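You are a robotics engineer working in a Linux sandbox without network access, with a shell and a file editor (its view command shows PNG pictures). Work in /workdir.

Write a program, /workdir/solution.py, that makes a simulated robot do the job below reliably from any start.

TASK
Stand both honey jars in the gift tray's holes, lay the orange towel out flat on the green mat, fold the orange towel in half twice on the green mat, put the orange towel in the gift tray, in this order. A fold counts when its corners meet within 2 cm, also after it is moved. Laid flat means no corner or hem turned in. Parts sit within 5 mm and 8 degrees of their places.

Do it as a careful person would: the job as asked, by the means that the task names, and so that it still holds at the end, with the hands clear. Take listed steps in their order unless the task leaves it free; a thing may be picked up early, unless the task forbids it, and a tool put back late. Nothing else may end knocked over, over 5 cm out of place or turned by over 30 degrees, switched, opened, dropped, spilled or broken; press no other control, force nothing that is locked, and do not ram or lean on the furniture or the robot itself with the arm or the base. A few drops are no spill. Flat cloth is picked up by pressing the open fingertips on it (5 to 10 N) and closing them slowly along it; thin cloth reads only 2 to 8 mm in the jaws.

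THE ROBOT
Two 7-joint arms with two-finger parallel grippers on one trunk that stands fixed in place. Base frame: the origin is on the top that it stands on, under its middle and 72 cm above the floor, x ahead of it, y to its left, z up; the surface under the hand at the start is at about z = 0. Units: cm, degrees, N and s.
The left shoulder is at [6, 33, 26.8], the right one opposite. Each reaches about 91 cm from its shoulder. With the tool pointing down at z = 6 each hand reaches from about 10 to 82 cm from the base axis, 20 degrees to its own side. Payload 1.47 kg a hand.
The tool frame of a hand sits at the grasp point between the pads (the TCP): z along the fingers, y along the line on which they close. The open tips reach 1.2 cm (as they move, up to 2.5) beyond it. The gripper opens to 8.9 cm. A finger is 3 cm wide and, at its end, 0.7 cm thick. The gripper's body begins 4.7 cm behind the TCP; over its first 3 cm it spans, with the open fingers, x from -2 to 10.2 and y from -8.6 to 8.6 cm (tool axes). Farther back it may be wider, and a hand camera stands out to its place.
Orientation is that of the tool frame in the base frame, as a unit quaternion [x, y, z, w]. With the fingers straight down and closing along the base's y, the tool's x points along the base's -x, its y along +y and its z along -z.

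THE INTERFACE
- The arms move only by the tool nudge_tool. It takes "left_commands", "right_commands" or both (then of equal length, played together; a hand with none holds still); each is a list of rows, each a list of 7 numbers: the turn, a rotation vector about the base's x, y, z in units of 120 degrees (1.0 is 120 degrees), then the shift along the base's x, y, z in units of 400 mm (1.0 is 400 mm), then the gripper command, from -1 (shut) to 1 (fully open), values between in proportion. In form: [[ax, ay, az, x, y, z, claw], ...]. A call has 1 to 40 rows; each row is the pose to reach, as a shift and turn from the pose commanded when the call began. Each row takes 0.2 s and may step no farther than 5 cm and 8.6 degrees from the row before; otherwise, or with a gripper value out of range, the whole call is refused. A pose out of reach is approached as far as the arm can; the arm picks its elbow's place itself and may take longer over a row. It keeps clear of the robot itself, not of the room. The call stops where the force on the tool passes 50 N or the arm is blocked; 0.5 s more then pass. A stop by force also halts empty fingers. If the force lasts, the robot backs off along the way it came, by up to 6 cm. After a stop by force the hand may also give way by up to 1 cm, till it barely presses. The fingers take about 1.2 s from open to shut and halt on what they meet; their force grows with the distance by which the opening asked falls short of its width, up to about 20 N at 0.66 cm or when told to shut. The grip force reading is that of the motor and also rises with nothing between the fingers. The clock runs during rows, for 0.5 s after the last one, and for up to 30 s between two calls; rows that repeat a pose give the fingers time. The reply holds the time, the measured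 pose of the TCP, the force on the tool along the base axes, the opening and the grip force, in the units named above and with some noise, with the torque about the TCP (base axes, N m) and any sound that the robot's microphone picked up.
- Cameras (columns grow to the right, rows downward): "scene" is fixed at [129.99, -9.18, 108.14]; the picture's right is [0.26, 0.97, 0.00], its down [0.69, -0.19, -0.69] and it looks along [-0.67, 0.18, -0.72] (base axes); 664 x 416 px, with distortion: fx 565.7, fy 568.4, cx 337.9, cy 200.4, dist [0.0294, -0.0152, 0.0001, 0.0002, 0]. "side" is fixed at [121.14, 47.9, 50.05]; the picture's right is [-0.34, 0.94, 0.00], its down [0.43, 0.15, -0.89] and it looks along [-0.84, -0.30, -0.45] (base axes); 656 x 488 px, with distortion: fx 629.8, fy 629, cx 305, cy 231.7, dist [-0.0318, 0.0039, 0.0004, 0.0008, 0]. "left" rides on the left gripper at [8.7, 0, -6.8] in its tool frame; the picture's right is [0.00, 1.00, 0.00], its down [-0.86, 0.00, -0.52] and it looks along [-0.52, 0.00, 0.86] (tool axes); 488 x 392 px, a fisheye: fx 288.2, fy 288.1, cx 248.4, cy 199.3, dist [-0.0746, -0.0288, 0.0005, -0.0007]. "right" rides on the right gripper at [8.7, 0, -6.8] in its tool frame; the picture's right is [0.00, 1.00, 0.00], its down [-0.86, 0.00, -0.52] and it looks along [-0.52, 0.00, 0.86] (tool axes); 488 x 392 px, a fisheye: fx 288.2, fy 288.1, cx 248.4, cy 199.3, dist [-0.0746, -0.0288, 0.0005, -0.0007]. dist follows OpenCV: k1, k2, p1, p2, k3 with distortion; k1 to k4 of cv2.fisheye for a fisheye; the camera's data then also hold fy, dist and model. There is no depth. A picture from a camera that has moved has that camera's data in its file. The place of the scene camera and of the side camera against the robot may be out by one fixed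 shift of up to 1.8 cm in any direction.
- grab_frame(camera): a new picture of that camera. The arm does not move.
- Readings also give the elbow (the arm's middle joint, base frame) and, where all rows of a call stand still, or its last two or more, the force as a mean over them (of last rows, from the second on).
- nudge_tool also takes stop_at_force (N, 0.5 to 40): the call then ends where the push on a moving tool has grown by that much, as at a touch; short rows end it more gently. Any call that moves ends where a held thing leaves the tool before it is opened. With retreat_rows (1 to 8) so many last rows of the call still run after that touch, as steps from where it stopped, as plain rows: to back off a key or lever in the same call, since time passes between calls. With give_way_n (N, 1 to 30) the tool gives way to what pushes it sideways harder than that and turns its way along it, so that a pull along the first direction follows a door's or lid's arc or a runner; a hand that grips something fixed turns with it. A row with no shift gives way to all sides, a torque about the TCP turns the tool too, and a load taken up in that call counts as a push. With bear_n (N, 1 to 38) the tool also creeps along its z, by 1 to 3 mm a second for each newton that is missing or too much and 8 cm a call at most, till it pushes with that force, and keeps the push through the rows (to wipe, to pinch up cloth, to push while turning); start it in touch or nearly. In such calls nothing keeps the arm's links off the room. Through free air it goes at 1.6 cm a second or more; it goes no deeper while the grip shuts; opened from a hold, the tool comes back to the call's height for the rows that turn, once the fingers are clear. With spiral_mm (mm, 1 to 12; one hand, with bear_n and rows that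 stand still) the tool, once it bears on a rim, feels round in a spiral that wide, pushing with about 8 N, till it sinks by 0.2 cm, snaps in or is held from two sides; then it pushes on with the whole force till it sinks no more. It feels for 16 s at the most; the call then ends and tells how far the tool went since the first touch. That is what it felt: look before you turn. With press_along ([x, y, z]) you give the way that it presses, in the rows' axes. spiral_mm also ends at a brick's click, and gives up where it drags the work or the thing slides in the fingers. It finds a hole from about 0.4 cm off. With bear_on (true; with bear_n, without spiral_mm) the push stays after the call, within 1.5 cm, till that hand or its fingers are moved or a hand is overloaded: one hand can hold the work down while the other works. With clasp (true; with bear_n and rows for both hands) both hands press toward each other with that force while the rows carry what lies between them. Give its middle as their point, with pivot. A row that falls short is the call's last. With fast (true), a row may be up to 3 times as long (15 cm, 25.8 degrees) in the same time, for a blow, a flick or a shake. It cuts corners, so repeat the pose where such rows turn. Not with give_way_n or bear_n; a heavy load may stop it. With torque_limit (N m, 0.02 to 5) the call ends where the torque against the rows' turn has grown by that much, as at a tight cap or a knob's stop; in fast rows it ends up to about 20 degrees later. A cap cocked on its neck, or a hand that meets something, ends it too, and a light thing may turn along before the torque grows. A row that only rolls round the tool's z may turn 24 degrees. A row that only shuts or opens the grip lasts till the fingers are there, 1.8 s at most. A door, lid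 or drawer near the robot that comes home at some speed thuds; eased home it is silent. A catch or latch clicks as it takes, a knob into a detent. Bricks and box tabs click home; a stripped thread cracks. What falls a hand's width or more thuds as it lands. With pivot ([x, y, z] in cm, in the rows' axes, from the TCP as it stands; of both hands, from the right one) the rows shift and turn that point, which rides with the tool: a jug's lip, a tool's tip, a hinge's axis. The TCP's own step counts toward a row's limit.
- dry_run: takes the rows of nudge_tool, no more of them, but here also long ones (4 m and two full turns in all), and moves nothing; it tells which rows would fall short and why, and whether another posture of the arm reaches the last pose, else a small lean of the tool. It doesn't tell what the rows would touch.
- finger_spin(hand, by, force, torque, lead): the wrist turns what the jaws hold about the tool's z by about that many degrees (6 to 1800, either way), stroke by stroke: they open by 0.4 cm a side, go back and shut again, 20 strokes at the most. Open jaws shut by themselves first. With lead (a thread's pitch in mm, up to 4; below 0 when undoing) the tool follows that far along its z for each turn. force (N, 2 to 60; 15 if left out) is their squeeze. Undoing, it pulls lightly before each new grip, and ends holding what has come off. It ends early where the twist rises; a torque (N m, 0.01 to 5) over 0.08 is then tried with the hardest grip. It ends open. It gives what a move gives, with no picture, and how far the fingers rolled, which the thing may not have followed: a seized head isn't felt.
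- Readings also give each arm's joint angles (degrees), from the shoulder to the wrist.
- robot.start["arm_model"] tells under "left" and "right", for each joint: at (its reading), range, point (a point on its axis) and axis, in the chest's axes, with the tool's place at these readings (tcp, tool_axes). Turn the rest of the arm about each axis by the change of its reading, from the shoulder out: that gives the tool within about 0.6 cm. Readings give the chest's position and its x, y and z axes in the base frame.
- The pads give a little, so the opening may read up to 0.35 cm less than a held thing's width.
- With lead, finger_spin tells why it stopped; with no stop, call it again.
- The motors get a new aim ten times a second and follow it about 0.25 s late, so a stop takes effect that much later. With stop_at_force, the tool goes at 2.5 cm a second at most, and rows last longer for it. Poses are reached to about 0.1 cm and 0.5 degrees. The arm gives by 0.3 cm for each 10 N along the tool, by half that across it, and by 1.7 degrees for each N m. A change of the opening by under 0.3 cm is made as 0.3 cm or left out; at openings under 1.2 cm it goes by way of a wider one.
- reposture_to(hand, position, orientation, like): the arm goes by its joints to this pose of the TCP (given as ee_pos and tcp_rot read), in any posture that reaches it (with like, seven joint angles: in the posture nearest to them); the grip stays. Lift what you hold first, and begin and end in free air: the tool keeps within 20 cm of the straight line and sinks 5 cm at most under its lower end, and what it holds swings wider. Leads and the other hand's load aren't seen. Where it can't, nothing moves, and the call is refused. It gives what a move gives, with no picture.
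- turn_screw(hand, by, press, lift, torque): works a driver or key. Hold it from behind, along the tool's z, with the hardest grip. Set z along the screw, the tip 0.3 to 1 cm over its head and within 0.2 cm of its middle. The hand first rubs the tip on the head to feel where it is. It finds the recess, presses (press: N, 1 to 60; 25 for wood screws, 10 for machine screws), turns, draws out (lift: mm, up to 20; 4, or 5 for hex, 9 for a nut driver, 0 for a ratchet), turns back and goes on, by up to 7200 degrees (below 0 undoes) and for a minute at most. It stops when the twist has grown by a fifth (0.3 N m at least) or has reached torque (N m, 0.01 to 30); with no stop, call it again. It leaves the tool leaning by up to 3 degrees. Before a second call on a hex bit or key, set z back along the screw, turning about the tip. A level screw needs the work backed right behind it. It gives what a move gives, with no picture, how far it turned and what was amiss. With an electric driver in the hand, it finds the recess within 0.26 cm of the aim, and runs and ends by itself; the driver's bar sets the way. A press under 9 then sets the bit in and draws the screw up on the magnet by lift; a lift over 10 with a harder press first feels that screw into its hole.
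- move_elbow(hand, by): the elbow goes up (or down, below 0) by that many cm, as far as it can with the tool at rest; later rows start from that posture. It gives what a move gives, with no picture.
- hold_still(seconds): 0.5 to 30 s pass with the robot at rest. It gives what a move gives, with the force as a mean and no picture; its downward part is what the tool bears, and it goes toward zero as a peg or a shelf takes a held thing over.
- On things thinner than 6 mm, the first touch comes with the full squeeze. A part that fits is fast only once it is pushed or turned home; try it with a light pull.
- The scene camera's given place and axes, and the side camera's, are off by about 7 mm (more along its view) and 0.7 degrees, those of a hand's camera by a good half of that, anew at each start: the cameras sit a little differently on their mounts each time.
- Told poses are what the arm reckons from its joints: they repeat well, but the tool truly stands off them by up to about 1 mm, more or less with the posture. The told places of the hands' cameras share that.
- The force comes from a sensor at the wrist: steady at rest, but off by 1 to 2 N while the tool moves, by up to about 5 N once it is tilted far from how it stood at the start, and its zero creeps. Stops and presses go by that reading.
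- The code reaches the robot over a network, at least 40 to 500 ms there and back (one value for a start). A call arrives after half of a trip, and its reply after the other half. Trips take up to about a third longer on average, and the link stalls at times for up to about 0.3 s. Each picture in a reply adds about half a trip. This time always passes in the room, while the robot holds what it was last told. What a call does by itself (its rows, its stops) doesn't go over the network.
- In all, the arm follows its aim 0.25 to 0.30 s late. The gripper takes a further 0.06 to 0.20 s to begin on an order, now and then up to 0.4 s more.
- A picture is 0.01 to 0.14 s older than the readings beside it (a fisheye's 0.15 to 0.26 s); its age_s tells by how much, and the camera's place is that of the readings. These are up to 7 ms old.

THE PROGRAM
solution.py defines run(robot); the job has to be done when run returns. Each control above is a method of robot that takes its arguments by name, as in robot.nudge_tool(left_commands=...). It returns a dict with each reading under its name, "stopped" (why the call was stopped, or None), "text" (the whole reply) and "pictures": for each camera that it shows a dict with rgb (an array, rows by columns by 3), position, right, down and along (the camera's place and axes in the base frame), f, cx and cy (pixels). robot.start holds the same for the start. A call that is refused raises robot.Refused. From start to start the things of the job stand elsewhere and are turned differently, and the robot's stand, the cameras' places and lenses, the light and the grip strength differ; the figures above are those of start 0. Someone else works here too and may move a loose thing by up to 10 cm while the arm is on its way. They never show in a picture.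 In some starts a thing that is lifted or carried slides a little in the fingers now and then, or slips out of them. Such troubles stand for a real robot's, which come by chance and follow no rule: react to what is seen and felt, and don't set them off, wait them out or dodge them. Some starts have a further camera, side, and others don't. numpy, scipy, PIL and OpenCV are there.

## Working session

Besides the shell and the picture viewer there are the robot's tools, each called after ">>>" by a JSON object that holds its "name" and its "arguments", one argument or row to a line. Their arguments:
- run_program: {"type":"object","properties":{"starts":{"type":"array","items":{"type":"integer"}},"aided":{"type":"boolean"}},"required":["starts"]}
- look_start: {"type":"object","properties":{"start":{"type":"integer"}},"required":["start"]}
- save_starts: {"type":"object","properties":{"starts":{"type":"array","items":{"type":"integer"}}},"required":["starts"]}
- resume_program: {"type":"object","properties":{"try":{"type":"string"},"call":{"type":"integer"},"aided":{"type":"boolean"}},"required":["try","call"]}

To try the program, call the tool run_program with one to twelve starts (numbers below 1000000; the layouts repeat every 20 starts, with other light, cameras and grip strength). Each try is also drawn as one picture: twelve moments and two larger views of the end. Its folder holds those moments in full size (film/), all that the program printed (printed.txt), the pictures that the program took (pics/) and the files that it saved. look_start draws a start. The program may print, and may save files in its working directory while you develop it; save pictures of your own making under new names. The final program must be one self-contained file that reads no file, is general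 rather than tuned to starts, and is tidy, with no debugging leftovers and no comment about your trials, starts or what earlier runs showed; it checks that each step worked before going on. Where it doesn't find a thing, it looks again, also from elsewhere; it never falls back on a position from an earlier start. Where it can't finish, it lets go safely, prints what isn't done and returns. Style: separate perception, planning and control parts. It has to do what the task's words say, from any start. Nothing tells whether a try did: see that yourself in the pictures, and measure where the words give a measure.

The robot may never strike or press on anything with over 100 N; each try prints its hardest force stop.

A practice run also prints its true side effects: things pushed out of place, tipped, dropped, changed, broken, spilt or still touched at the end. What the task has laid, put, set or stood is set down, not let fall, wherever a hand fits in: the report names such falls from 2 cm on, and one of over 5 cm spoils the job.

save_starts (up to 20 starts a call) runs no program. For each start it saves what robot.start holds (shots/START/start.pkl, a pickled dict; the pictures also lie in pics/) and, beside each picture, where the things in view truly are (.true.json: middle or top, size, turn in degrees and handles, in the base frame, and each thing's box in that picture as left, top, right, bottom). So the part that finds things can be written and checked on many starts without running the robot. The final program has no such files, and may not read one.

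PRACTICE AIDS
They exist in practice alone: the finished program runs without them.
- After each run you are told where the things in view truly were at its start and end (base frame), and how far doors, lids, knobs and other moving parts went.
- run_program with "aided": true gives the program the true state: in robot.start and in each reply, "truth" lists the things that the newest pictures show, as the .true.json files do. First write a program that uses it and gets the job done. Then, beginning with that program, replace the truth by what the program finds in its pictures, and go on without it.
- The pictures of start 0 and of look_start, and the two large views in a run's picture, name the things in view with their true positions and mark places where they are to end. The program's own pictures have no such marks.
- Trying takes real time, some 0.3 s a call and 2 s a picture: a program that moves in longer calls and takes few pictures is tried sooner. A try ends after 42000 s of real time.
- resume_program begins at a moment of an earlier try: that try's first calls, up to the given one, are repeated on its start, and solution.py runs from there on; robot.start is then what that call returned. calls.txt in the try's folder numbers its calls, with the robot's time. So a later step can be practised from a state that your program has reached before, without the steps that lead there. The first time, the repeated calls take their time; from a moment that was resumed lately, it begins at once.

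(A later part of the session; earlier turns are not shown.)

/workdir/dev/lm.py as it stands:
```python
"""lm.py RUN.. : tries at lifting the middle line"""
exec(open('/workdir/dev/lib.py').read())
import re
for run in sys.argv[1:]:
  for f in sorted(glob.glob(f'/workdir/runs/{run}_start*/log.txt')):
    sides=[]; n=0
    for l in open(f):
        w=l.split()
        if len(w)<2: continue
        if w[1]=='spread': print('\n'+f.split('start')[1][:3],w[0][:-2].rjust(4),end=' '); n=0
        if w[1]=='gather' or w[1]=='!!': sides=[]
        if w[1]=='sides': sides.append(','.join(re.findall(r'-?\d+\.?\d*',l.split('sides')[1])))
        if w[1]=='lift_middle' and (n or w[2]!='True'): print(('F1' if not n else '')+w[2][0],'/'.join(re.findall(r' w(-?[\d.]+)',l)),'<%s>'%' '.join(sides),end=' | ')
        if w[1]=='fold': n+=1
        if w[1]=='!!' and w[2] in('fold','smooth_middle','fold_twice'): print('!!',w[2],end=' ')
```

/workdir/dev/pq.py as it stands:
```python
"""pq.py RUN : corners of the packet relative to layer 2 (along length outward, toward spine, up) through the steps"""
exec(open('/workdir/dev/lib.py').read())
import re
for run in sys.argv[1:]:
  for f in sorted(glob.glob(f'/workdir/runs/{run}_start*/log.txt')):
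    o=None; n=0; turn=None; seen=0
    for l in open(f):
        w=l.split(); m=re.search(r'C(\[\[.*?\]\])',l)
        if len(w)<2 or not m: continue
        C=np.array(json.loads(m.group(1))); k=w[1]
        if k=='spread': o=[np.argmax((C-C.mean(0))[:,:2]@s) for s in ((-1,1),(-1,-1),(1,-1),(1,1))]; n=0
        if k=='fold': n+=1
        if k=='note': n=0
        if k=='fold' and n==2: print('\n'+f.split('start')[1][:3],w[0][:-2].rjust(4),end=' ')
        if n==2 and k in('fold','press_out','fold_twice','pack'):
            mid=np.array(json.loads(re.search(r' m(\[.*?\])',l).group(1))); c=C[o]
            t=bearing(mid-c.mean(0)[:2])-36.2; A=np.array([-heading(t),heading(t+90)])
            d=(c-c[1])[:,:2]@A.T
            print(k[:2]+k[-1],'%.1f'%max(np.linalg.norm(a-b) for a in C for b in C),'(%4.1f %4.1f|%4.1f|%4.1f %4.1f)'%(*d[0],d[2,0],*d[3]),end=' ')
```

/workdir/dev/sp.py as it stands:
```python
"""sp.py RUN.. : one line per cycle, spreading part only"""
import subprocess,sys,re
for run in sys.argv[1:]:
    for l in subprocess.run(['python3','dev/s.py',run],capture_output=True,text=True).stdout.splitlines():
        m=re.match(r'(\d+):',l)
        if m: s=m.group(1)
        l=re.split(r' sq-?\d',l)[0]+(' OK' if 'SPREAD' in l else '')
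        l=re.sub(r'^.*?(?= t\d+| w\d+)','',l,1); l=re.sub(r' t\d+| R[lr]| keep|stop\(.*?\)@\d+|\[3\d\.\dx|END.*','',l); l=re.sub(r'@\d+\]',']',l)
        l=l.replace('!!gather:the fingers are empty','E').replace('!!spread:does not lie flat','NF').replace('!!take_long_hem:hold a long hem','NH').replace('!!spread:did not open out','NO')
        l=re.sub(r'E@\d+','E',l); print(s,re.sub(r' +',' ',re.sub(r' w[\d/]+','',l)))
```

>>> {"name": "run_program", "arguments": {
  "starts": [180,181,183,184,186,187,190,191,194,196,197,198],
  "aided": true
}}

```text
start 180: the program ran to its end; ended at 1111 s after 414 calls; force stops 0; side effects: none; picture: runs/138_start180/film.png
truly, at the start (base frame, cm): little honey jar middle [42.1, 20.3, 3.8], turned 66.0 degrees; little honey jar middle [42.7, 30.6, 3.8], turned 115.0 degrees; orange towel middle [49.5, -22.0, 2.1], its own corners [[38.7, -31.2, 0.6], [40.2, -22.8, 0.1], [61.4, -16.7, 0.7], [45.2, -26.2, 5.6]], 20% lying open; green mat top [40.0, 10.5, 0.0], turned 90.0 degrees; gift tray top [47.5, 48.0, 0.5], turned 90.0 degrees; gift tray middle [44.0, 48.0, 1.8], turned 90.0 degrees
truly, at the end (base frame, cm): little honey jar middle [29.8, 41.1, 4.3], turned 103.0 degrees; little honey jar middle [29.8, 55.1, 4.3], turned -153.0 degrees; orange towel middle [44.1, 2.6, 0.6], its own corners [[53.3, 16.1, 0.3], [55.6, -8.0, 0.9], [55.1, -10.1, 0.1], [53.3, 16.1, 0.1]], 41% lying open; green mat top [40.0, 10.5, 0.0], turned 90.0 degrees; gift tray top [47.5, 48.0, 0.5], turned 90.0 degrees; gift tray middle [44.0, 48.0, 1.8], turned 90.0 degrees
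Not done, because dev limit: lay the towel flat, fold it twice and put it in the tray

start 181: the program ran to its end; ended at 772 s after 268 calls; force stops 0; side effects: none; picture: runs/138_start181/film.png
truly, at the start (base frame, cm): little honey jar middle [32.7, 19.0, 3.8], turned 65.0 degrees; little honey jar middle [39.1, 28.3, 3.8], turned 114.0 degrees; orange towel middle [44.5, -22.0, 2.1], its own corners [[33.7, -31.2, 0.6], [35.2, -22.8, 0.1], [56.4, -16.7, 0.7], [40.2, -26.2, 5.6]], 20% lying open; green mat top [35.0, 10.5, 0.0], turned 90.0 degrees; gift tray top [42.5, 48.0, 0.5], turned 90.0 degrees; gift tray middle [39.0, 48.0, 1.8], turned 90.0 degrees
truly, at the end (base frame, cm): little honey jar middle [24.5, 54.9, 4.3], turned 143.0 degrees; little honey jar middle [24.7, 40.9, 4.3], turned 129.0 degrees; orange towel middle [39.6, 0.3, 0.4], its own corners [[33.1, -11.3, 0.2], [33.5, -11.1, 0.1], [31.8, -9.6, 0.1], [32.0, -9.7, 0.6]], 27% lying open; green mat top [35.0, 10.5, 0.0], turned 90.0 degrees; gift tray top [42.4, 47.8, 0.5], turned 90.0 degrees; gift tray middle [38.9, 47.9, 1.8], turned 90.0 degrees
Not done, because dev limit: lay the towel flat, fold it twice and put it in the tray

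start 183: the program ran to its end; ended at 1211 s after 410 calls; force stops 0; side effects: none; picture: runs/138_start183/film.png
truly, at the start (base frame, cm): little honey jar middle [41.7, 14.4, 3.8], turned 93.0 degrees; little honey jar middle [40.9, 25.3, 3.8], turned 125.0 degrees; orange towel middle [49.5, -27.0, 2.1], its own corners [[38.7, -36.2, 0.6], [40.3, -27.8, 0.1], [61.4, -21.7, 0.7], [45.3, -31.1, 5.6]], 20% lying open; green mat top [40.0, 5.5, 0.0], turned 90.0 degrees; gift tray top [47.4, 43.0, 0.5], turned 90.0 degrees; gift tray middle [44.0, 43.0, 1.8], turned 90.0 degrees
truly, at the end (base frame, cm): little honey jar middle [29.9, 50.1, 4.3], turned 171.0 degrees; little honey jar middle [29.8, 36.2, 4.3], turned 142.0 degrees; orange towel middle [39.1, -2.1, 0.4], its own corners [[28.1, -9.0, 1.5], [29.3, -10.0, 0.1], [29.3, -10.2, 0.6], [29.6, -10.3, 1.1]], 27% lying open; green mat top [40.0, 5.5, 0.0], turned 90.0 degrees; gift tray top [47.5, 43.0, 0.5], turned 90.0 degrees; gift tray middle [44.0, 43.0, 1.8], turned 90.0 degrees
Not done, because dev limit: lay the towel flat, fold it twice and put it in the tray

start 184: the program ran to its end; ended at 1027 s after 380 calls; force stops 0; side effects: none; picture: runs/138_start184/film.png
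truly, at the start (base frame, cm): little honey jar middle [43.5, 16.2, 3.8], turned 70.0 degrees; little honey jar middle [38.8, 24.8, 3.8], turned 79.0 degrees; orange towel middle [49.5, -27.0, 2.1], its own corners [[38.7, -36.2, 0.6], [40.2, -27.8, 0.1], [61.4, -21.7, 0.7], [45.2, -31.2, 5.6]], 20% lying open; green mat top [40.0, 5.5, 0.0], turned 90.0 degrees; gift tray top [47.5, 43.0, 0.5], turned 90.0 degrees; gift tray middle [44.0, 43.0, 1.8], turned 90.0 degrees
truly, at the end (base frame, cm): little honey jar middle [29.9, 36.1, 4.3], turned 102.0 degrees; little honey jar middle [29.9, 50.0, 4.3], turned 129.0 degrees; orange towel middle [39.2, -2.5, 0.4], its own corners [[29.8, -11.2, 0.2], [30.0, -11.2, 0.4], [28.5, -10.2, 1.1], [29.8, -10.7, 0.1]], 27% lying open; green mat top [40.0, 5.5, 0.0], turned 90.0 degrees; gift tray top [47.5, 43.0, 0.5], turned 90.0 degrees; gift tray middle [44.0, 43.0, 1.8], turned 90.0 degrees
Not done, because dev limit: lay the towel flat, fold it twice and put it in the tray

start 186: the program ran to its end; ended at 651 s after 225 calls; force stops 0; side effects: none; picture: runs/138_start186/film.png
truly, at the start (base frame, cm): little honey jar middle [44.8, 14.8, 3.8], turned 98.0 degrees; little honey jar middle [43.4, 23.6, 3.8], turned 61.0 degrees; orange towel middle [49.5, -27.0, 2.1], its own corners [[38.7, -36.2, 0.6], [40.2, -27.8, 0.1], [61.4, -21.7, 0.7], [45.2, -31.2, 5.6]], 20% lying open; green mat top [40.0, 5.5, 0.0], turned 90.0 degrees; gift tray top [47.5, 43.0, 0.5], turned 90.0 degrees; gift tray middle [44.0, 43.0, 1.8], turned 90.0 degrees
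truly, at the end (base frame, cm): little honey jar middle [29.8, 50.2, 4.3], turned 173.0 degrees; little honey jar middle [29.9, 36.1, 4.3], turned 83.0 degrees; orange towel middle [47.6, 43.7, 0.9], its own corners [[37.7, 36.1, 0.6], [37.4, 36.4, 1.6], [37.8, 35.5, 1.4], [37.5, 35.8, 0.9]], 26% lying open; green mat top [40.0, 5.5, 0.0], turned 90.0 degrees; gift tray top [47.5, 43.0, 0.5], turned 90.0 degrees; gift tray middle [44.0, 43.0, 1.8], turned 90.0 degrees

start 187: the program ran to its end; ended at 798 s after 258 calls; force stops 0; side effects: none; picture: runs/138_start187/film.png
truly, at the start (base frame, cm): little honey jar middle [20.7, 20.6, 3.8], turned 114.0 degrees; little honey jar middle [23.7, 31.7, 3.8], turned 69.0 degrees; orange towel middle [29.5, -17.0, 2.1], its own corners [[18.7, -26.2, 0.6], [20.3, -17.8, 0.1], [41.4, -11.7, 0.7], [25.2, -21.2, 5.6]], 20% lying open; green mat top [20.0, 15.5, 0.0], turned 90.0 degrees; gift tray top [27.5, 53.0, 0.5], turned 90.0 degrees; gift tray middle [24.0, 53.0, 1.8], turned 90.0 degrees
truly, at the end (base frame, cm): little honey jar middle [9.9, 59.9, 4.3], turned -124.0 degrees; little honey jar middle [9.9, 46.0, 4.3], turned 133.0 degrees; orange towel middle [26.7, 9.8, 0.5], its own corners [[41.1, -10.9, 0.1], [10.4, -9.2, 0.5], [30.3, 24.5, 2.3], [38.4, 32.3, 1.2]], 75% lying open; green mat top [20.0, 15.5, 0.0], turned 90.0 degrees; gift tray top [27.5, 53.0, 0.5], turned 90.0 degrees; gift tray middle [24.0, 53.0, 1.8], turned 90.0 degrees
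Not done, because dev limit: lay the towel flat, fold it twice and put it in the tray

start 190: the program ran to its end; ended at 809 s after 321 calls; force stops 0; side effects: none; picture: runs/138_start190/film.png
truly, at the start (base frame, cm): little honey jar middle [35.6, 19.3, 3.8], turned 72.0 degrees; little honey jar middle [34.8, 32.1, 3.8], turned 77.0 degrees; orange towel middle [44.5, -22.0, 2.1], its own corners [[33.7, -31.2, 0.6], [35.2, -22.8, 0.1], [56.4, -16.7, 0.7], [40.2, -26.2, 5.6]], 20% lying open; green mat top [35.0, 10.5, 0.0], turned 90.0 degrees; gift tray top [42.5, 48.0, 0.5], turned 90.0 degrees; gift tray middle [39.0, 48.0, 1.8], turned 90.0 degrees
truly, at the end (base frame, cm): little honey jar middle [24.9, 40.9, 4.3], turned 120.0 degrees; little honey jar middle [24.9, 55.0, 4.3], turned 129.0 degrees; orange towel middle [42.9, 48.1, 0.9], its own corners [[33.4, 40.1, 0.6], [32.8, 40.4, 1.8], [33.1, 39.6, 1.1], [33.2, 39.8, 0.9]], 26% lying open; green mat top [35.0, 10.5, 0.0], turned 90.0 degrees; gift tray top [42.5, 48.0, 0.5], turned 90.0 degrees; gift tray middle [39.0, 48.0, 1.8], turned 90.0 degrees

start 191: the program ran to its end; ended at 823 s after 318 calls; force stops 0; side effects: none; picture: runs/138_start191/film.png
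truly, at the start (base frame, cm): little honey jar middle [34.2, 24.0, 3.8], turned 64.0 degrees; little honey jar middle [38.9, 32.5, 3.8], turned 115.0 degrees; orange towel middle [44.5, -17.0, 2.1], its own corners [[33.7, -26.2, 0.6], [35.3, -17.8, 0.1], [56.4, -11.7, 0.7], [40.2, -21.2, 5.6]], 20% lying open; green mat top [35.0, 15.5, 0.0], turned 90.0 degrees; gift tray top [42.5, 53.0, 0.5], turned 90.0 degrees; gift tray middle [39.0, 53.0, 1.8], turned 90.0 degrees
truly, at the end (base frame, cm): little honey jar middle [25.0, 46.0, 4.3], turned 115.0 degrees; little honey jar middle [25.0, 59.9, 4.3], turned 156.0 degrees; orange towel middle [33.6, 10.6, 1.2], its own corners [[40.7, -6.6, 0.1], [39.5, 23.1, 0.2], [27.4, 1.9, 0.5], [34.8, 7.8, 2.1]], 31% lying open; green mat top [35.0, 15.5, 0.0], turned 90.0 degrees; gift tray top [42.5, 53.0, 0.5], turned 90.0 degrees; gift tray middle [39.0, 53.0, 1.8], turned 90.0 degrees
Not done, because dev limit: lay the towel flat, fold it twice and put it in the tray

start 194: the program ran to its end; ended at 726 s after 257 calls; force stops 0; side effects: none; picture: runs/138_start194/film.png
truly, at the start (base frame, cm): little honey jar middle [32.8, 25.5, 3.8], turned 64.0 degrees; little honey jar middle [39.9, 36.0, 3.8], turned 54.0 degrees; orange towel middle [44.5, -17.0, 2.1], its own corners [[33.7, -26.2, 0.6], [35.3, -17.8, 0.1], [56.4, -11.7, 0.7], [40.3, -21.1, 5.6]], 20% lying open; green mat top [35.0, 15.5, 0.0], turned 90.0 degrees; gift tray top [42.4, 53.0, 0.5], turned 90.0 degrees; gift tray middle [39.0, 53.0, 1.8], turned 90.0 degrees
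truly, at the end (base frame, cm): little honey jar middle [24.7, 45.9, 4.3], turned 114.0 degrees; little honey jar middle [24.7, 59.9, 4.3], turned 103.0 degrees; orange towel middle [41.9, 52.1, 1.2], its own corners [[33.7, 42.9, 0.6], [33.3, 43.0, 1.4], [33.8, 42.7, 0.9], [33.7, 42.7, 0.8]], 24% lying open; green mat top [35.0, 15.5, 0.0], turned 90.0 degrees; gift tray top [42.5, 53.0, 0.5], turned 90.0 degrees; gift tray middle [39.0, 53.0, 1.8], turned 90.0 degrees
Not done, because dev limit: lay the towel flat, fold it twice and put it in the tray

start 196: the program ran to its end; ended at 854 s after 319 calls; force stops 0; side effects: none; picture: runs/138_start196/film.png
truly, at the start (base frame, cm): little honey jar middle [20.8, 20.2, 3.8], turned 124.0 degrees; little honey jar middle [23.8, 37.1, 3.8], turned 96.0 degrees; orange towel middle [29.5, -17.0, 2.1], its own corners [[18.7, -26.2, 0.6], [20.3, -17.8, 0.1], [41.4, -11.7, 0.7], [25.2, -21.2, 5.6]], 20% lying open; green mat top [20.0, 15.5, 0.0], turned 90.0 degrees; gift tray top [27.5, 53.0, 0.5], turned 90.0 degrees; gift tray middle [24.0, 53.0, 1.8], turned 90.0 degrees
truly, at the end (base frame, cm): little honey jar middle [9.8, 60.2, 4.3], turned -114.0 degrees; little honey jar middle [9.7, 46.4, 4.3], turned 158.0 degrees; orange towel middle [25.6, -22.3, 2.0], its own corners [[17.6, -22.0, 0.2], [18.4, -30.0, 0.1], [17.2, -27.4, 0.1], [18.5, -22.4, 0.1]], 17% lying open; green mat top [20.0, 15.5, 0.0], turned 90.0 degrees; gift tray top [27.3, 53.3, 0.5], turned 90.0 degrees; gift tray middle [23.9, 53.3, 1.8], turned 90.0 degrees
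Not done, because dev limit: lay the towel flat, fold it twice and put it in the tray

start 197: the program ran to its end; ended at 660 s after 247 calls; force stops 0; side effects: none; picture: runs/138_start197/film.png
truly, at the start (base frame, cm): little honey jar middle [18.4, 22.1, 3.8], turned 60.0 degrees; little honey jar middle [24.8, 31.5, 3.8], turned 77.0 degrees; orange towel middle [29.5, -17.0, 2.1], its own corners [[18.7, -26.2, 0.6], [20.3, -17.8, 0.1], [41.4, -11.7, 0.7], [25.3, -21.1, 5.6]], 20% lying open; green mat top [20.0, 15.5, 0.0], turned 90.0 degrees; gift tray top [27.4, 53.0, 0.5], turned 90.0 degrees; gift tray middle [24.0, 53.0, 1.8], turned 90.0 degrees
truly, at the end (base frame, cm): little honey jar middle [9.7, 59.9, 4.3], turned -177.0 degrees; little honey jar middle [9.7, 46.0, 4.3], turned 156.0 degrees; orange towel middle [27.3, 52.8, 0.9], its own corners [[17.1, 45.3, 0.6], [17.4, 45.0, 1.7], [17.3, 44.7, 1.1], [17.3, 44.9, 0.9]], 26% lying open; green mat top [20.0, 15.5, 0.0], turned 90.0 degrees; gift tray top [27.5, 53.0, 0.5], turned 90.0 degrees; gift tray middle [24.0, 53.0, 1.8], turned 90.0 degrees

start 198: the program ran to its end; ended at 727 s after 252 calls; force stops 0; side effects: none; picture: runs/138_start198/film.png
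truly, at the start (base frame, cm): little honey jar middle [32.9, 20.7, 3.8], turned 115.0 degrees; little honey jar middle [33.3, 29.1, 3.8], turned 80.0 degrees; orange towel middle [44.5, -22.0, 2.1], its own corners [[33.7, -31.2, 0.6], [35.2, -22.8, 0.1], [56.4, -16.7, 0.7], [40.2, -26.2, 5.6]], 20% lying open; green mat top [35.0, 10.5, 0.0], turned 90.0 degrees; gift tray top [42.5, 48.0, 0.5], turned 90.0 degrees; gift tray middle [39.0, 48.0, 1.8], turned 90.0 degrees
truly, at the end (base frame, cm): little honey jar middle [25.0, 41.1, 4.3], turned 162.0 degrees; little honey jar middle [24.9, 55.2, 4.3], turned -178.0 degrees; orange towel middle [43.3, 47.7, 0.9], its own corners [[33.8, 39.4, 0.6], [34.0, 39.0, 1.8], [33.9, 38.8, 1.7], [34.1, 38.9, 1.0]], 26% lying open; green mat top [35.0, 10.5, 0.0], turned 90.0 degrees; gift tray top [42.5, 48.0, 0.5], turned 90.0 degrees; gift tray middle [39.0, 48.0, 1.8], turned 90.0 degrees
```

```bash
cd /workdir; sed -i "s/'',l,1)/'',l,count=1)/" dev/sp.py; python3 dev/sp.py 138; python3 dev/lm.py 138; python3 dev/pq.py 138; echo; python3 dev/pe.py 138
```

```text
180  tr S41 S39 40.5 f0.9 o0.68] 42.1 f2.4 o0.96] iron iron 43.1 f2.7 o0.96] iron 43.2 f3.0 o0.96] NF@358 
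180  S43 E S35 [20.4x38.7 f1.7 o0.62] 42.7 f3.0 o0.97] iron iron 43.4 f2.5 o0.98] iron iron 43.3 f2.4 o0.99] NF@625 
180  S42 S34 [23.5x42.3 f1.1 o0.78] 42.9 f1.7 o0.98] iron iron 43.3 f0.5 o0.98] iron 43.2 f0.5 o0.98] 43.3 f0.4 o0.98] OK
181  tr tr S47 S34 42.7 f0.6 o0.88] 43.1 f0.8 o0.99] iron iron 43.4 f0.6 o0.98] 43.4 f0.6 o0.98] OK
183  tr S47 S36 42.6 f0.8 o0.87] 43.0 f0.6 o0.99] iron 43.1 f0.7 o0.99] 43.5 f0.3 o1.00] OK
183  S47 S38 42.3 f1.1 o0.75] 43.1 f0.7 o1.00] iron 43.4 f0.5 o1.00] OK
184  tr S47 S36 34.0 f2.3 o0.67] NO@258 
184  tr S38 tr S46 S31 38.2 f1.8 o0.78] 39.1 f1.9 o0.90] NF@512 
184  S42 S36 42.6 f1.0 o0.87] 43.0 f1.9 o0.97] iron iron 43.2 f0.6 o0.99] 43.5 f0.5 o1.00] OK
186  tr S47 S39 41.9 f0.6 o0.90] 43.3 f0.6 o1.00] iron 43.2 f0.4 o1.00] 43.6 f0.4 o1.00] OK
187  tr !!take_long_hem:thing left the tool@198 
187  tr S40 S37 [23.5x30.3 f2.3 o0.52] NO@395 
187  tr tr S37 tr S40 S37 [2.0x43.0 f17.1 o0.53] [22.9x41.0 f4.5 o0.70] iron iron iron [29.4x43.0 f8.8 o0.75] NF@792 
190  E E E 
190  E E E 
190  E E S40 S35 42.5 f2.5 o0.82] 43.1 f0.7 o0.99] iron 43.3 f0.4 o0.98] 43.6 f0.3 o0.99] OK
191  E tr S47 S37 42.5 f2.1 o0.86] 43.0 f0.5 o0.98] iron 43.0 f0.5 o0.99] 43.3 f0.5 o0.97] OK
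191  E S46 S33 [21.5x32.3 f1.8 o0.64] NO@796 
194  tr S47 S40 43.0 f0.7 o0.90] 43.3 f0.5 o0.98] iron 43.4 f0.5 o1.00] 43.7 f0.5 o1.00] OK
196  E tr S47 S35 43.0 f0.4 o0.82] 43.1 f0.6 o0.98] iron iron 43.0 f0.5 o0.98] 43.6 f0.4 o1.00] OK
196  E E E 
197  E tr S47 S36 43.0 f0.3 o0.88] 43.0 f0.8 o0.98] iron 43.0 f0.7 o0.99] 43.4 f0.5 o0.99] OK
198  E tr S47 S37 42.8 f1.1 o0.91] 43.2 f0.6 o0.99] iron iron 43.3 f0.4 o0.99] 43.7 f0.3 o1.00] OK

180  871 F 0.36/0.36 <12.6,12.4 13.7,11.4> | F 0.41/1.16 <13.4,11.7 12.8,13.4> | F 0.41/1.21 <13.5,11.6 12.8,13.3> | !! fold 
181  436 F 0.36/0.60 <14.1,12.1 12.1,13.> | F 0.44/1.12 <11.7,10.7 13.2,12.5> | T 0.60/0.39 <12.7,12.4 11.7,12.8> | !! fold_twice 
183  371 F 0.48/1.15 <13.8,12.7 14.,12.6> | F 0.43/1.20 <13.2,12.1 14.,13.4> | F 0.36/1.20 <13.2,11.7 14.,13.8> | !! fold 
183  822 F 0.36/1.15 <13.1,11.3 13.5,12.7> | F 0.41/1.20 <12.7,11.1 12.6,12.5> | T 0.43/0.43 <12.5,12.7 12.5,12.6> | !! fold_twice 
184  731 F 0.52/0.40 <13.2,12.6 12.9,13.8> | T 0.36/0.48 <13.,12.5 12.8,12.1> | !! fold_twice 
186  362 T 0.43/0.47 <12.8,13. 12.9,12.6> | 
190  528 T 0.39/0.48 <12.8,12.5 12.9,12.8> | 
191  425 F 0.53/0.44 <12.7,12.4 11.2,13.3> | F 0.59/0.36 <12.7,12.6 11.2,13.2> | F 0.44/1.16 <11.7,12.2 13.4,12.9> | !! fold 
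194  354 T 0.34/0.46 <13.,13. 12.9,12.6> | 
196  387 T 0.36/0.52 <13.1,12.2 12.8,12.1> | 
197  363 T 0.35/0.53 <12.8,12.5 13.1,12.2> | 
198  409 T 0.35/0.49 <13.,12.5 13.6,12.9> | 
181  657 fod 2.3 ( 0.4  2.2|-0.4| 0.6  2.2) prt 2.3 ( 0.4  2.1|-0.4| 0.6  2.2) prt 2.3 ( 0.4  2.0|-0.4| 0.6  2.2) prt 2.3 ( 0.5  1.9|-0.4| 0.6  2.0) 
183 1093 fod 2.9 ( 2.0  2.1| 0.3| 0.3  0.2) prt 2.8 ( 1.9  2.0| 0.2| 0.3  0.3) prt 2.4 ( 1.8  1.5| 0.3| 0.4  0.3) prt 2.1 ( 1.5  1.3| 0.3| 0.3  0.3) 
184  918 fod 2.9 ( 1.9  1.7| 0.3| 0.2  0.5) prt 2.3 ( 1.7  1.3| 0.3| 0.2  0.5) prt 2.1 ( 1.6  1.2| 0.2| 0.2  0.5) prt 1.9 ( 1.4  1.1| 0.2| 0.2  0.5) 
186  488 fod 1.7 ( 0.9  1.4| 0.3| 0.1  0.5) prt 1.2 ( 0.6  1.0| 0.3| 0.1  0.6) prt 1.3 ( 0.7  1.1| 0.4| 0.1  0.6) foe 1.3 ( 0.7  1.1| 0.4| 0.1  0.6) pak 1.1 ( 0.4  0.9| 0.3| 0.1  0.6) 
190  640 fod 2.3 ( 0.9  2.0|-0.3|-0.4  0.4) prt 2.0 ( 0.6  1.5|-0.3|-0.5  0.5) prt 1.5 ( 0.4  1.1|-0.2|-0.4  0.5) foe 1.5 ( 0.4  1.1|-0.2|-0.4  0.5) prt 1.4 ( 0.3  0.8|-0.1|-0.3  0.5) pak 1.4 ( 0.3  0.8|-0.1|-0.3  0.5) 
194  476 fod 2.3 ( 1.3  1.9|-0.1|-0.3  0.2) prt 1.6 ( 0.9  1.1|-0.0|-0.3  0.3) prt 6.2 ( 0.9  0.7|-0.0|-0.2  0.3) prt 1.3 ( 0.3  1.0|-0.0|-0.2  0.3) foe 1.3 ( 0.3  1.0|-0.0|-0.2  0.3) prt 1.0 ( 0.4  0.7| 0.0| 0.0  0.3) prt 0.9 ( 0.4  0.4| 0.1| 0.1  0.2) 
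196  508 fod 1.1 ( 0.2  1.0|-0.5| 0.0  0.6) prt 0.9 ( 0.2  0.8|-0.5|-0.0  0.6) foe 1.0 ( 0.2  0.8|-0.4|-0.0  0.5) prt 1.1 (-0.1  0.3|-0.2| 0.3  0.8) prt 1.2 (-0.1 -0.0|-0.1| 0.3  0.7) 
197  484 fod 1.4 ( 0.5  1.2|-0.2| 0.0  0.5) prt 1.2 ( 0.5  1.1|-0.1| 0.0  0.5) prt 1.2 ( 0.4  1.0|-0.1| 0.1  0.4) foe 1.2 ( 0.4  1.0|-0.1| 0.1  0.4) prt 1.2 (-0.1  0.3|-0.0| 0.2  0.6) pak 1.2 (-0.1  0.3|-0.0| 0.2  0.6) 
198  538 fod 1.5 ( 0.2  0.6|-0.1| 0.2  0.8) prt 1.3 ( 0.1  0.5|-0.1| 0.2  0.8) prt 1.3 ( 0.2  0.5|-0.1| 0.3  0.7) foe 1.3 ( 0.2  0.5|-0.1| 0.3  0.7) prt 1.3 (-0.1  0.2|-0.2| 0.0  0.6) pak 1.3 (-0.1  0.2|-0.2| 0.0  0.6) 
181  716 M D 2.3 dx 1.1 (12:  0.4 34:  1.1) dy 2.1 dz 0.5 len 22.1 fl 0.5 sk  0.3 2.04 1.73 | 0.70 0.55
181  741 M D 2.3 dx 1.1 (12:  0.4 34:  1.1) dy 2.1 dz 0.5 len 0.6 fl 0.6 sk -0.1 1.91 2.01 | 0.72 0.46
181  765 M D 2.3 dx 1.1 (12:  0.5 34:  1.1) dy 2.0 dz 0.5 len 0.5 fl 0.6 sk  0.4 1.86 1.99 | 0.72 0.45
183 1152 M D 2.7 dx 1.9 (12:  1.9 34:  0.1) dy 1.9 dz 1.3 len 23.4 fl 1.0 sk -0.7 1.66 -0.26 | 0.31 0.64
183 1178 M D 2.4 dx 1.8 (12:  1.8 34:  0.1) dy 1.6 dz 1.2 len 23.2 fl 0.9 sk -1.0 1.32 -0.04 | 0.33 0.66
183 1203 M D 2.1 dx 1.5 (12:  1.5 34: -0.0) dy 1.4 dz 1.4 len 23.0 fl 0.9 sk -2.0 1.05 0.34 | 0.36 0.67
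184  974 M D 2.3 dx 1.9 (12:  1.9 34: -0.1) dy 1.5 dz 1.0 len 1.9 fl 1.2 sk -6.0 1.36 0.32 | 0.41 1.04
184  997 M D 2.1 dx 1.7 (12:  1.7 34:  0.0) dy 1.2 dz 0.9 len 1.1 fl 1.0 sk -5.3 1.17 0.67 | 0.38 1.00
184 1021 M D 1.9 dx 1.5 (12:  1.5 34: -0.0) dy 1.1 dz 1.0 len 0.2 fl 0.9 sk -5.0 1.12 0.71 | 0.42 1.02
186  547 M D 1.3 dx 0.6 (12:  0.6 34: -0.2) dy 1.1 dz 0.8 len 22.1 fl 0.5 sk -1.1 1.20 0.44 | 0.32 0.78
186  572 M D 1.3 dx 0.7 (12:  0.7 34: -0.2) dy 1.1 dz 0.8 len 22.2 fl 0.5 sk -1.4 1.15 0.57 | 0.34 0.80
186  637 T D 1.1 dx 0.4 (12:  0.4 34: -0.2) dy 0.9 dz 1.0 len 21.8 fl 0.3 sk -3.1 1.06 0.34 | 0.20 -15.15
190  695 M D 2.1 dx 1.1 (12:  0.7 34: -0.1) dy 1.6 dz 1.3 len 22.8 fl 0.5 sk -0.9 1.40 0.22 | 0.33 0.79
190  718 M D 1.5 dx 0.8 (12:  0.4 34: -0.2) dy 1.1 dz 1.1 len 22.4 fl 0.5 sk -2.0 1.13 0.45 | 0.33 0.72
190  778 T D 1.4 dx 0.6 (12:  0.2 34: -0.2) dy 0.8 dz 1.2 len 22.0 fl 0.5 sk -3.8 1.04 0.15 | 0.31 -15.38
190  800 T D 1.4 dx 0.6 (12:  0.3 34: -0.2) dy 0.8 dz 1.2 len 22.0 fl 0.5 sk -3.7 0.94 0.39 | 0.26 -15.33
194  537 M D 1.6 dx 1.3 (12:  1.0 34: -0.3) dy 1.1 dz 0.6 len 0.8 fl 0.9 sk -3.2 1.18 0.44 | 0.36 1.08
194  564 M D 2.0 dx 0.7 (12:  0.4 34: -0.2) dy 1.6 dz 1.1 len 0.7 fl 0.6 sk -0.9 1.85 0.02 | 0.32 1.07
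194  590 M D 1.3 dx 0.6 (12:  0.3 34: -0.2) dy 1.0 dz 0.9 len 0.2 fl 0.5 sk -1.1 1.22 0.45 | 0.38 1.16
194  657 T D 1.3 dx 0.7 (12:  0.7 34:  0.1) dy 0.9 dz 0.9 len 20.9 fl 0.5 sk -3.9 1.28 0.44 | 0.60 -14.92
194  685 T D 1.0 dx 0.4 (12:  0.4 34:  0.1) dy 0.7 dz 0.9 len 20.9 fl 0.5 sk -2.8 0.95 0.48 | 0.57 -15.00
194  713 T D 0.9 dx 0.4 (12:  0.4 34: -0.0) dy 0.4 dz 0.8 len 20.7 fl 0.5 sk -2.4 0.79 0.42 | 0.52 -15.08
196  563 M D 1.0 dx 0.6 (12:  0.2 34:  0.4) dy 0.8 dz 0.9 len 0.1 fl 0.2 sk -0.3 0.72 0.91 | 0.15 0.86
196  629 T D 1.1 dx 0.5 (12:  0.0 34:  0.5) dy 0.8 dz 0.9 len 20.4 fl 0.2 sk -1.6 0.72 0.94 | 0.02 -15.08
196  653 T D 1.1 dx 0.5 (12: -0.1 34:  0.5) dy 0.8 dz 0.8 len 20.3 fl 0.3 sk -0.5 0.38 0.95 | 0.00 -15.06
196  676 T D 1.2 dx 0.5 (12: -0.1 34:  0.5) dy 0.7 dz 0.8 len 19.8 fl 0.6 sk  1.5 0.26 0.93 | 0.18 -14.36
197  537 M D 1.3 dx 0.6 (12:  0.5 34:  0.2) dy 1.1 dz 0.9 len 22.1 fl 0.5 sk -1.0 1.23 0.38 | 0.40 0.67
197  561 M D 1.2 dx 0.6 (12:  0.4 34:  0.2) dy 1.0 dz 1.0 len 22.1 fl 0.4 sk -1.1 1.15 0.51 | 0.41 0.68
197  627 T D 1.4 dx 0.2 (12:  0.0 34:  0.1) dy 1.1 dz 1.3 len 21.3 fl 0.3 sk -2.5 1.45 0.10 | 0.23 -15.41
197  653 T D 1.2 dx 0.3 (12: -0.1 34:  0.2) dy 0.6 dz 1.1 len 21.2 fl 0.3 sk -0.6 0.72 0.56 | 0.20 -15.30
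198  598 M D 1.4 dx 0.4 (12:  0.1 34:  0.4) dy 0.7 dz 1.2 len 0.2 fl 0.3 sk -0.7 0.64 1.29 | 0.14 0.66
198  623 M D 1.3 dx 0.4 (12:  0.2 34:  0.4) dy 0.7 dz 1.1 len 0.1 fl 0.3 sk -0.5 0.60 1.37 | 0.13 0.60
198  689 T D 1.4 dx 0.3 (12:  0.1 34:  0.3) dy 0.6 dz 1.3 len 21.6 fl 4.1 sk  3.6 0.24 1.11 | 0.41 -16.09
198  719 T D 1.3 dx 0.2 (12: -0.1 34:  0.2) dy 0.6 dz 1.2 len 21.8 fl 0.4 sk -1.1 0.60 0.86 | 0.10 -15.26
```

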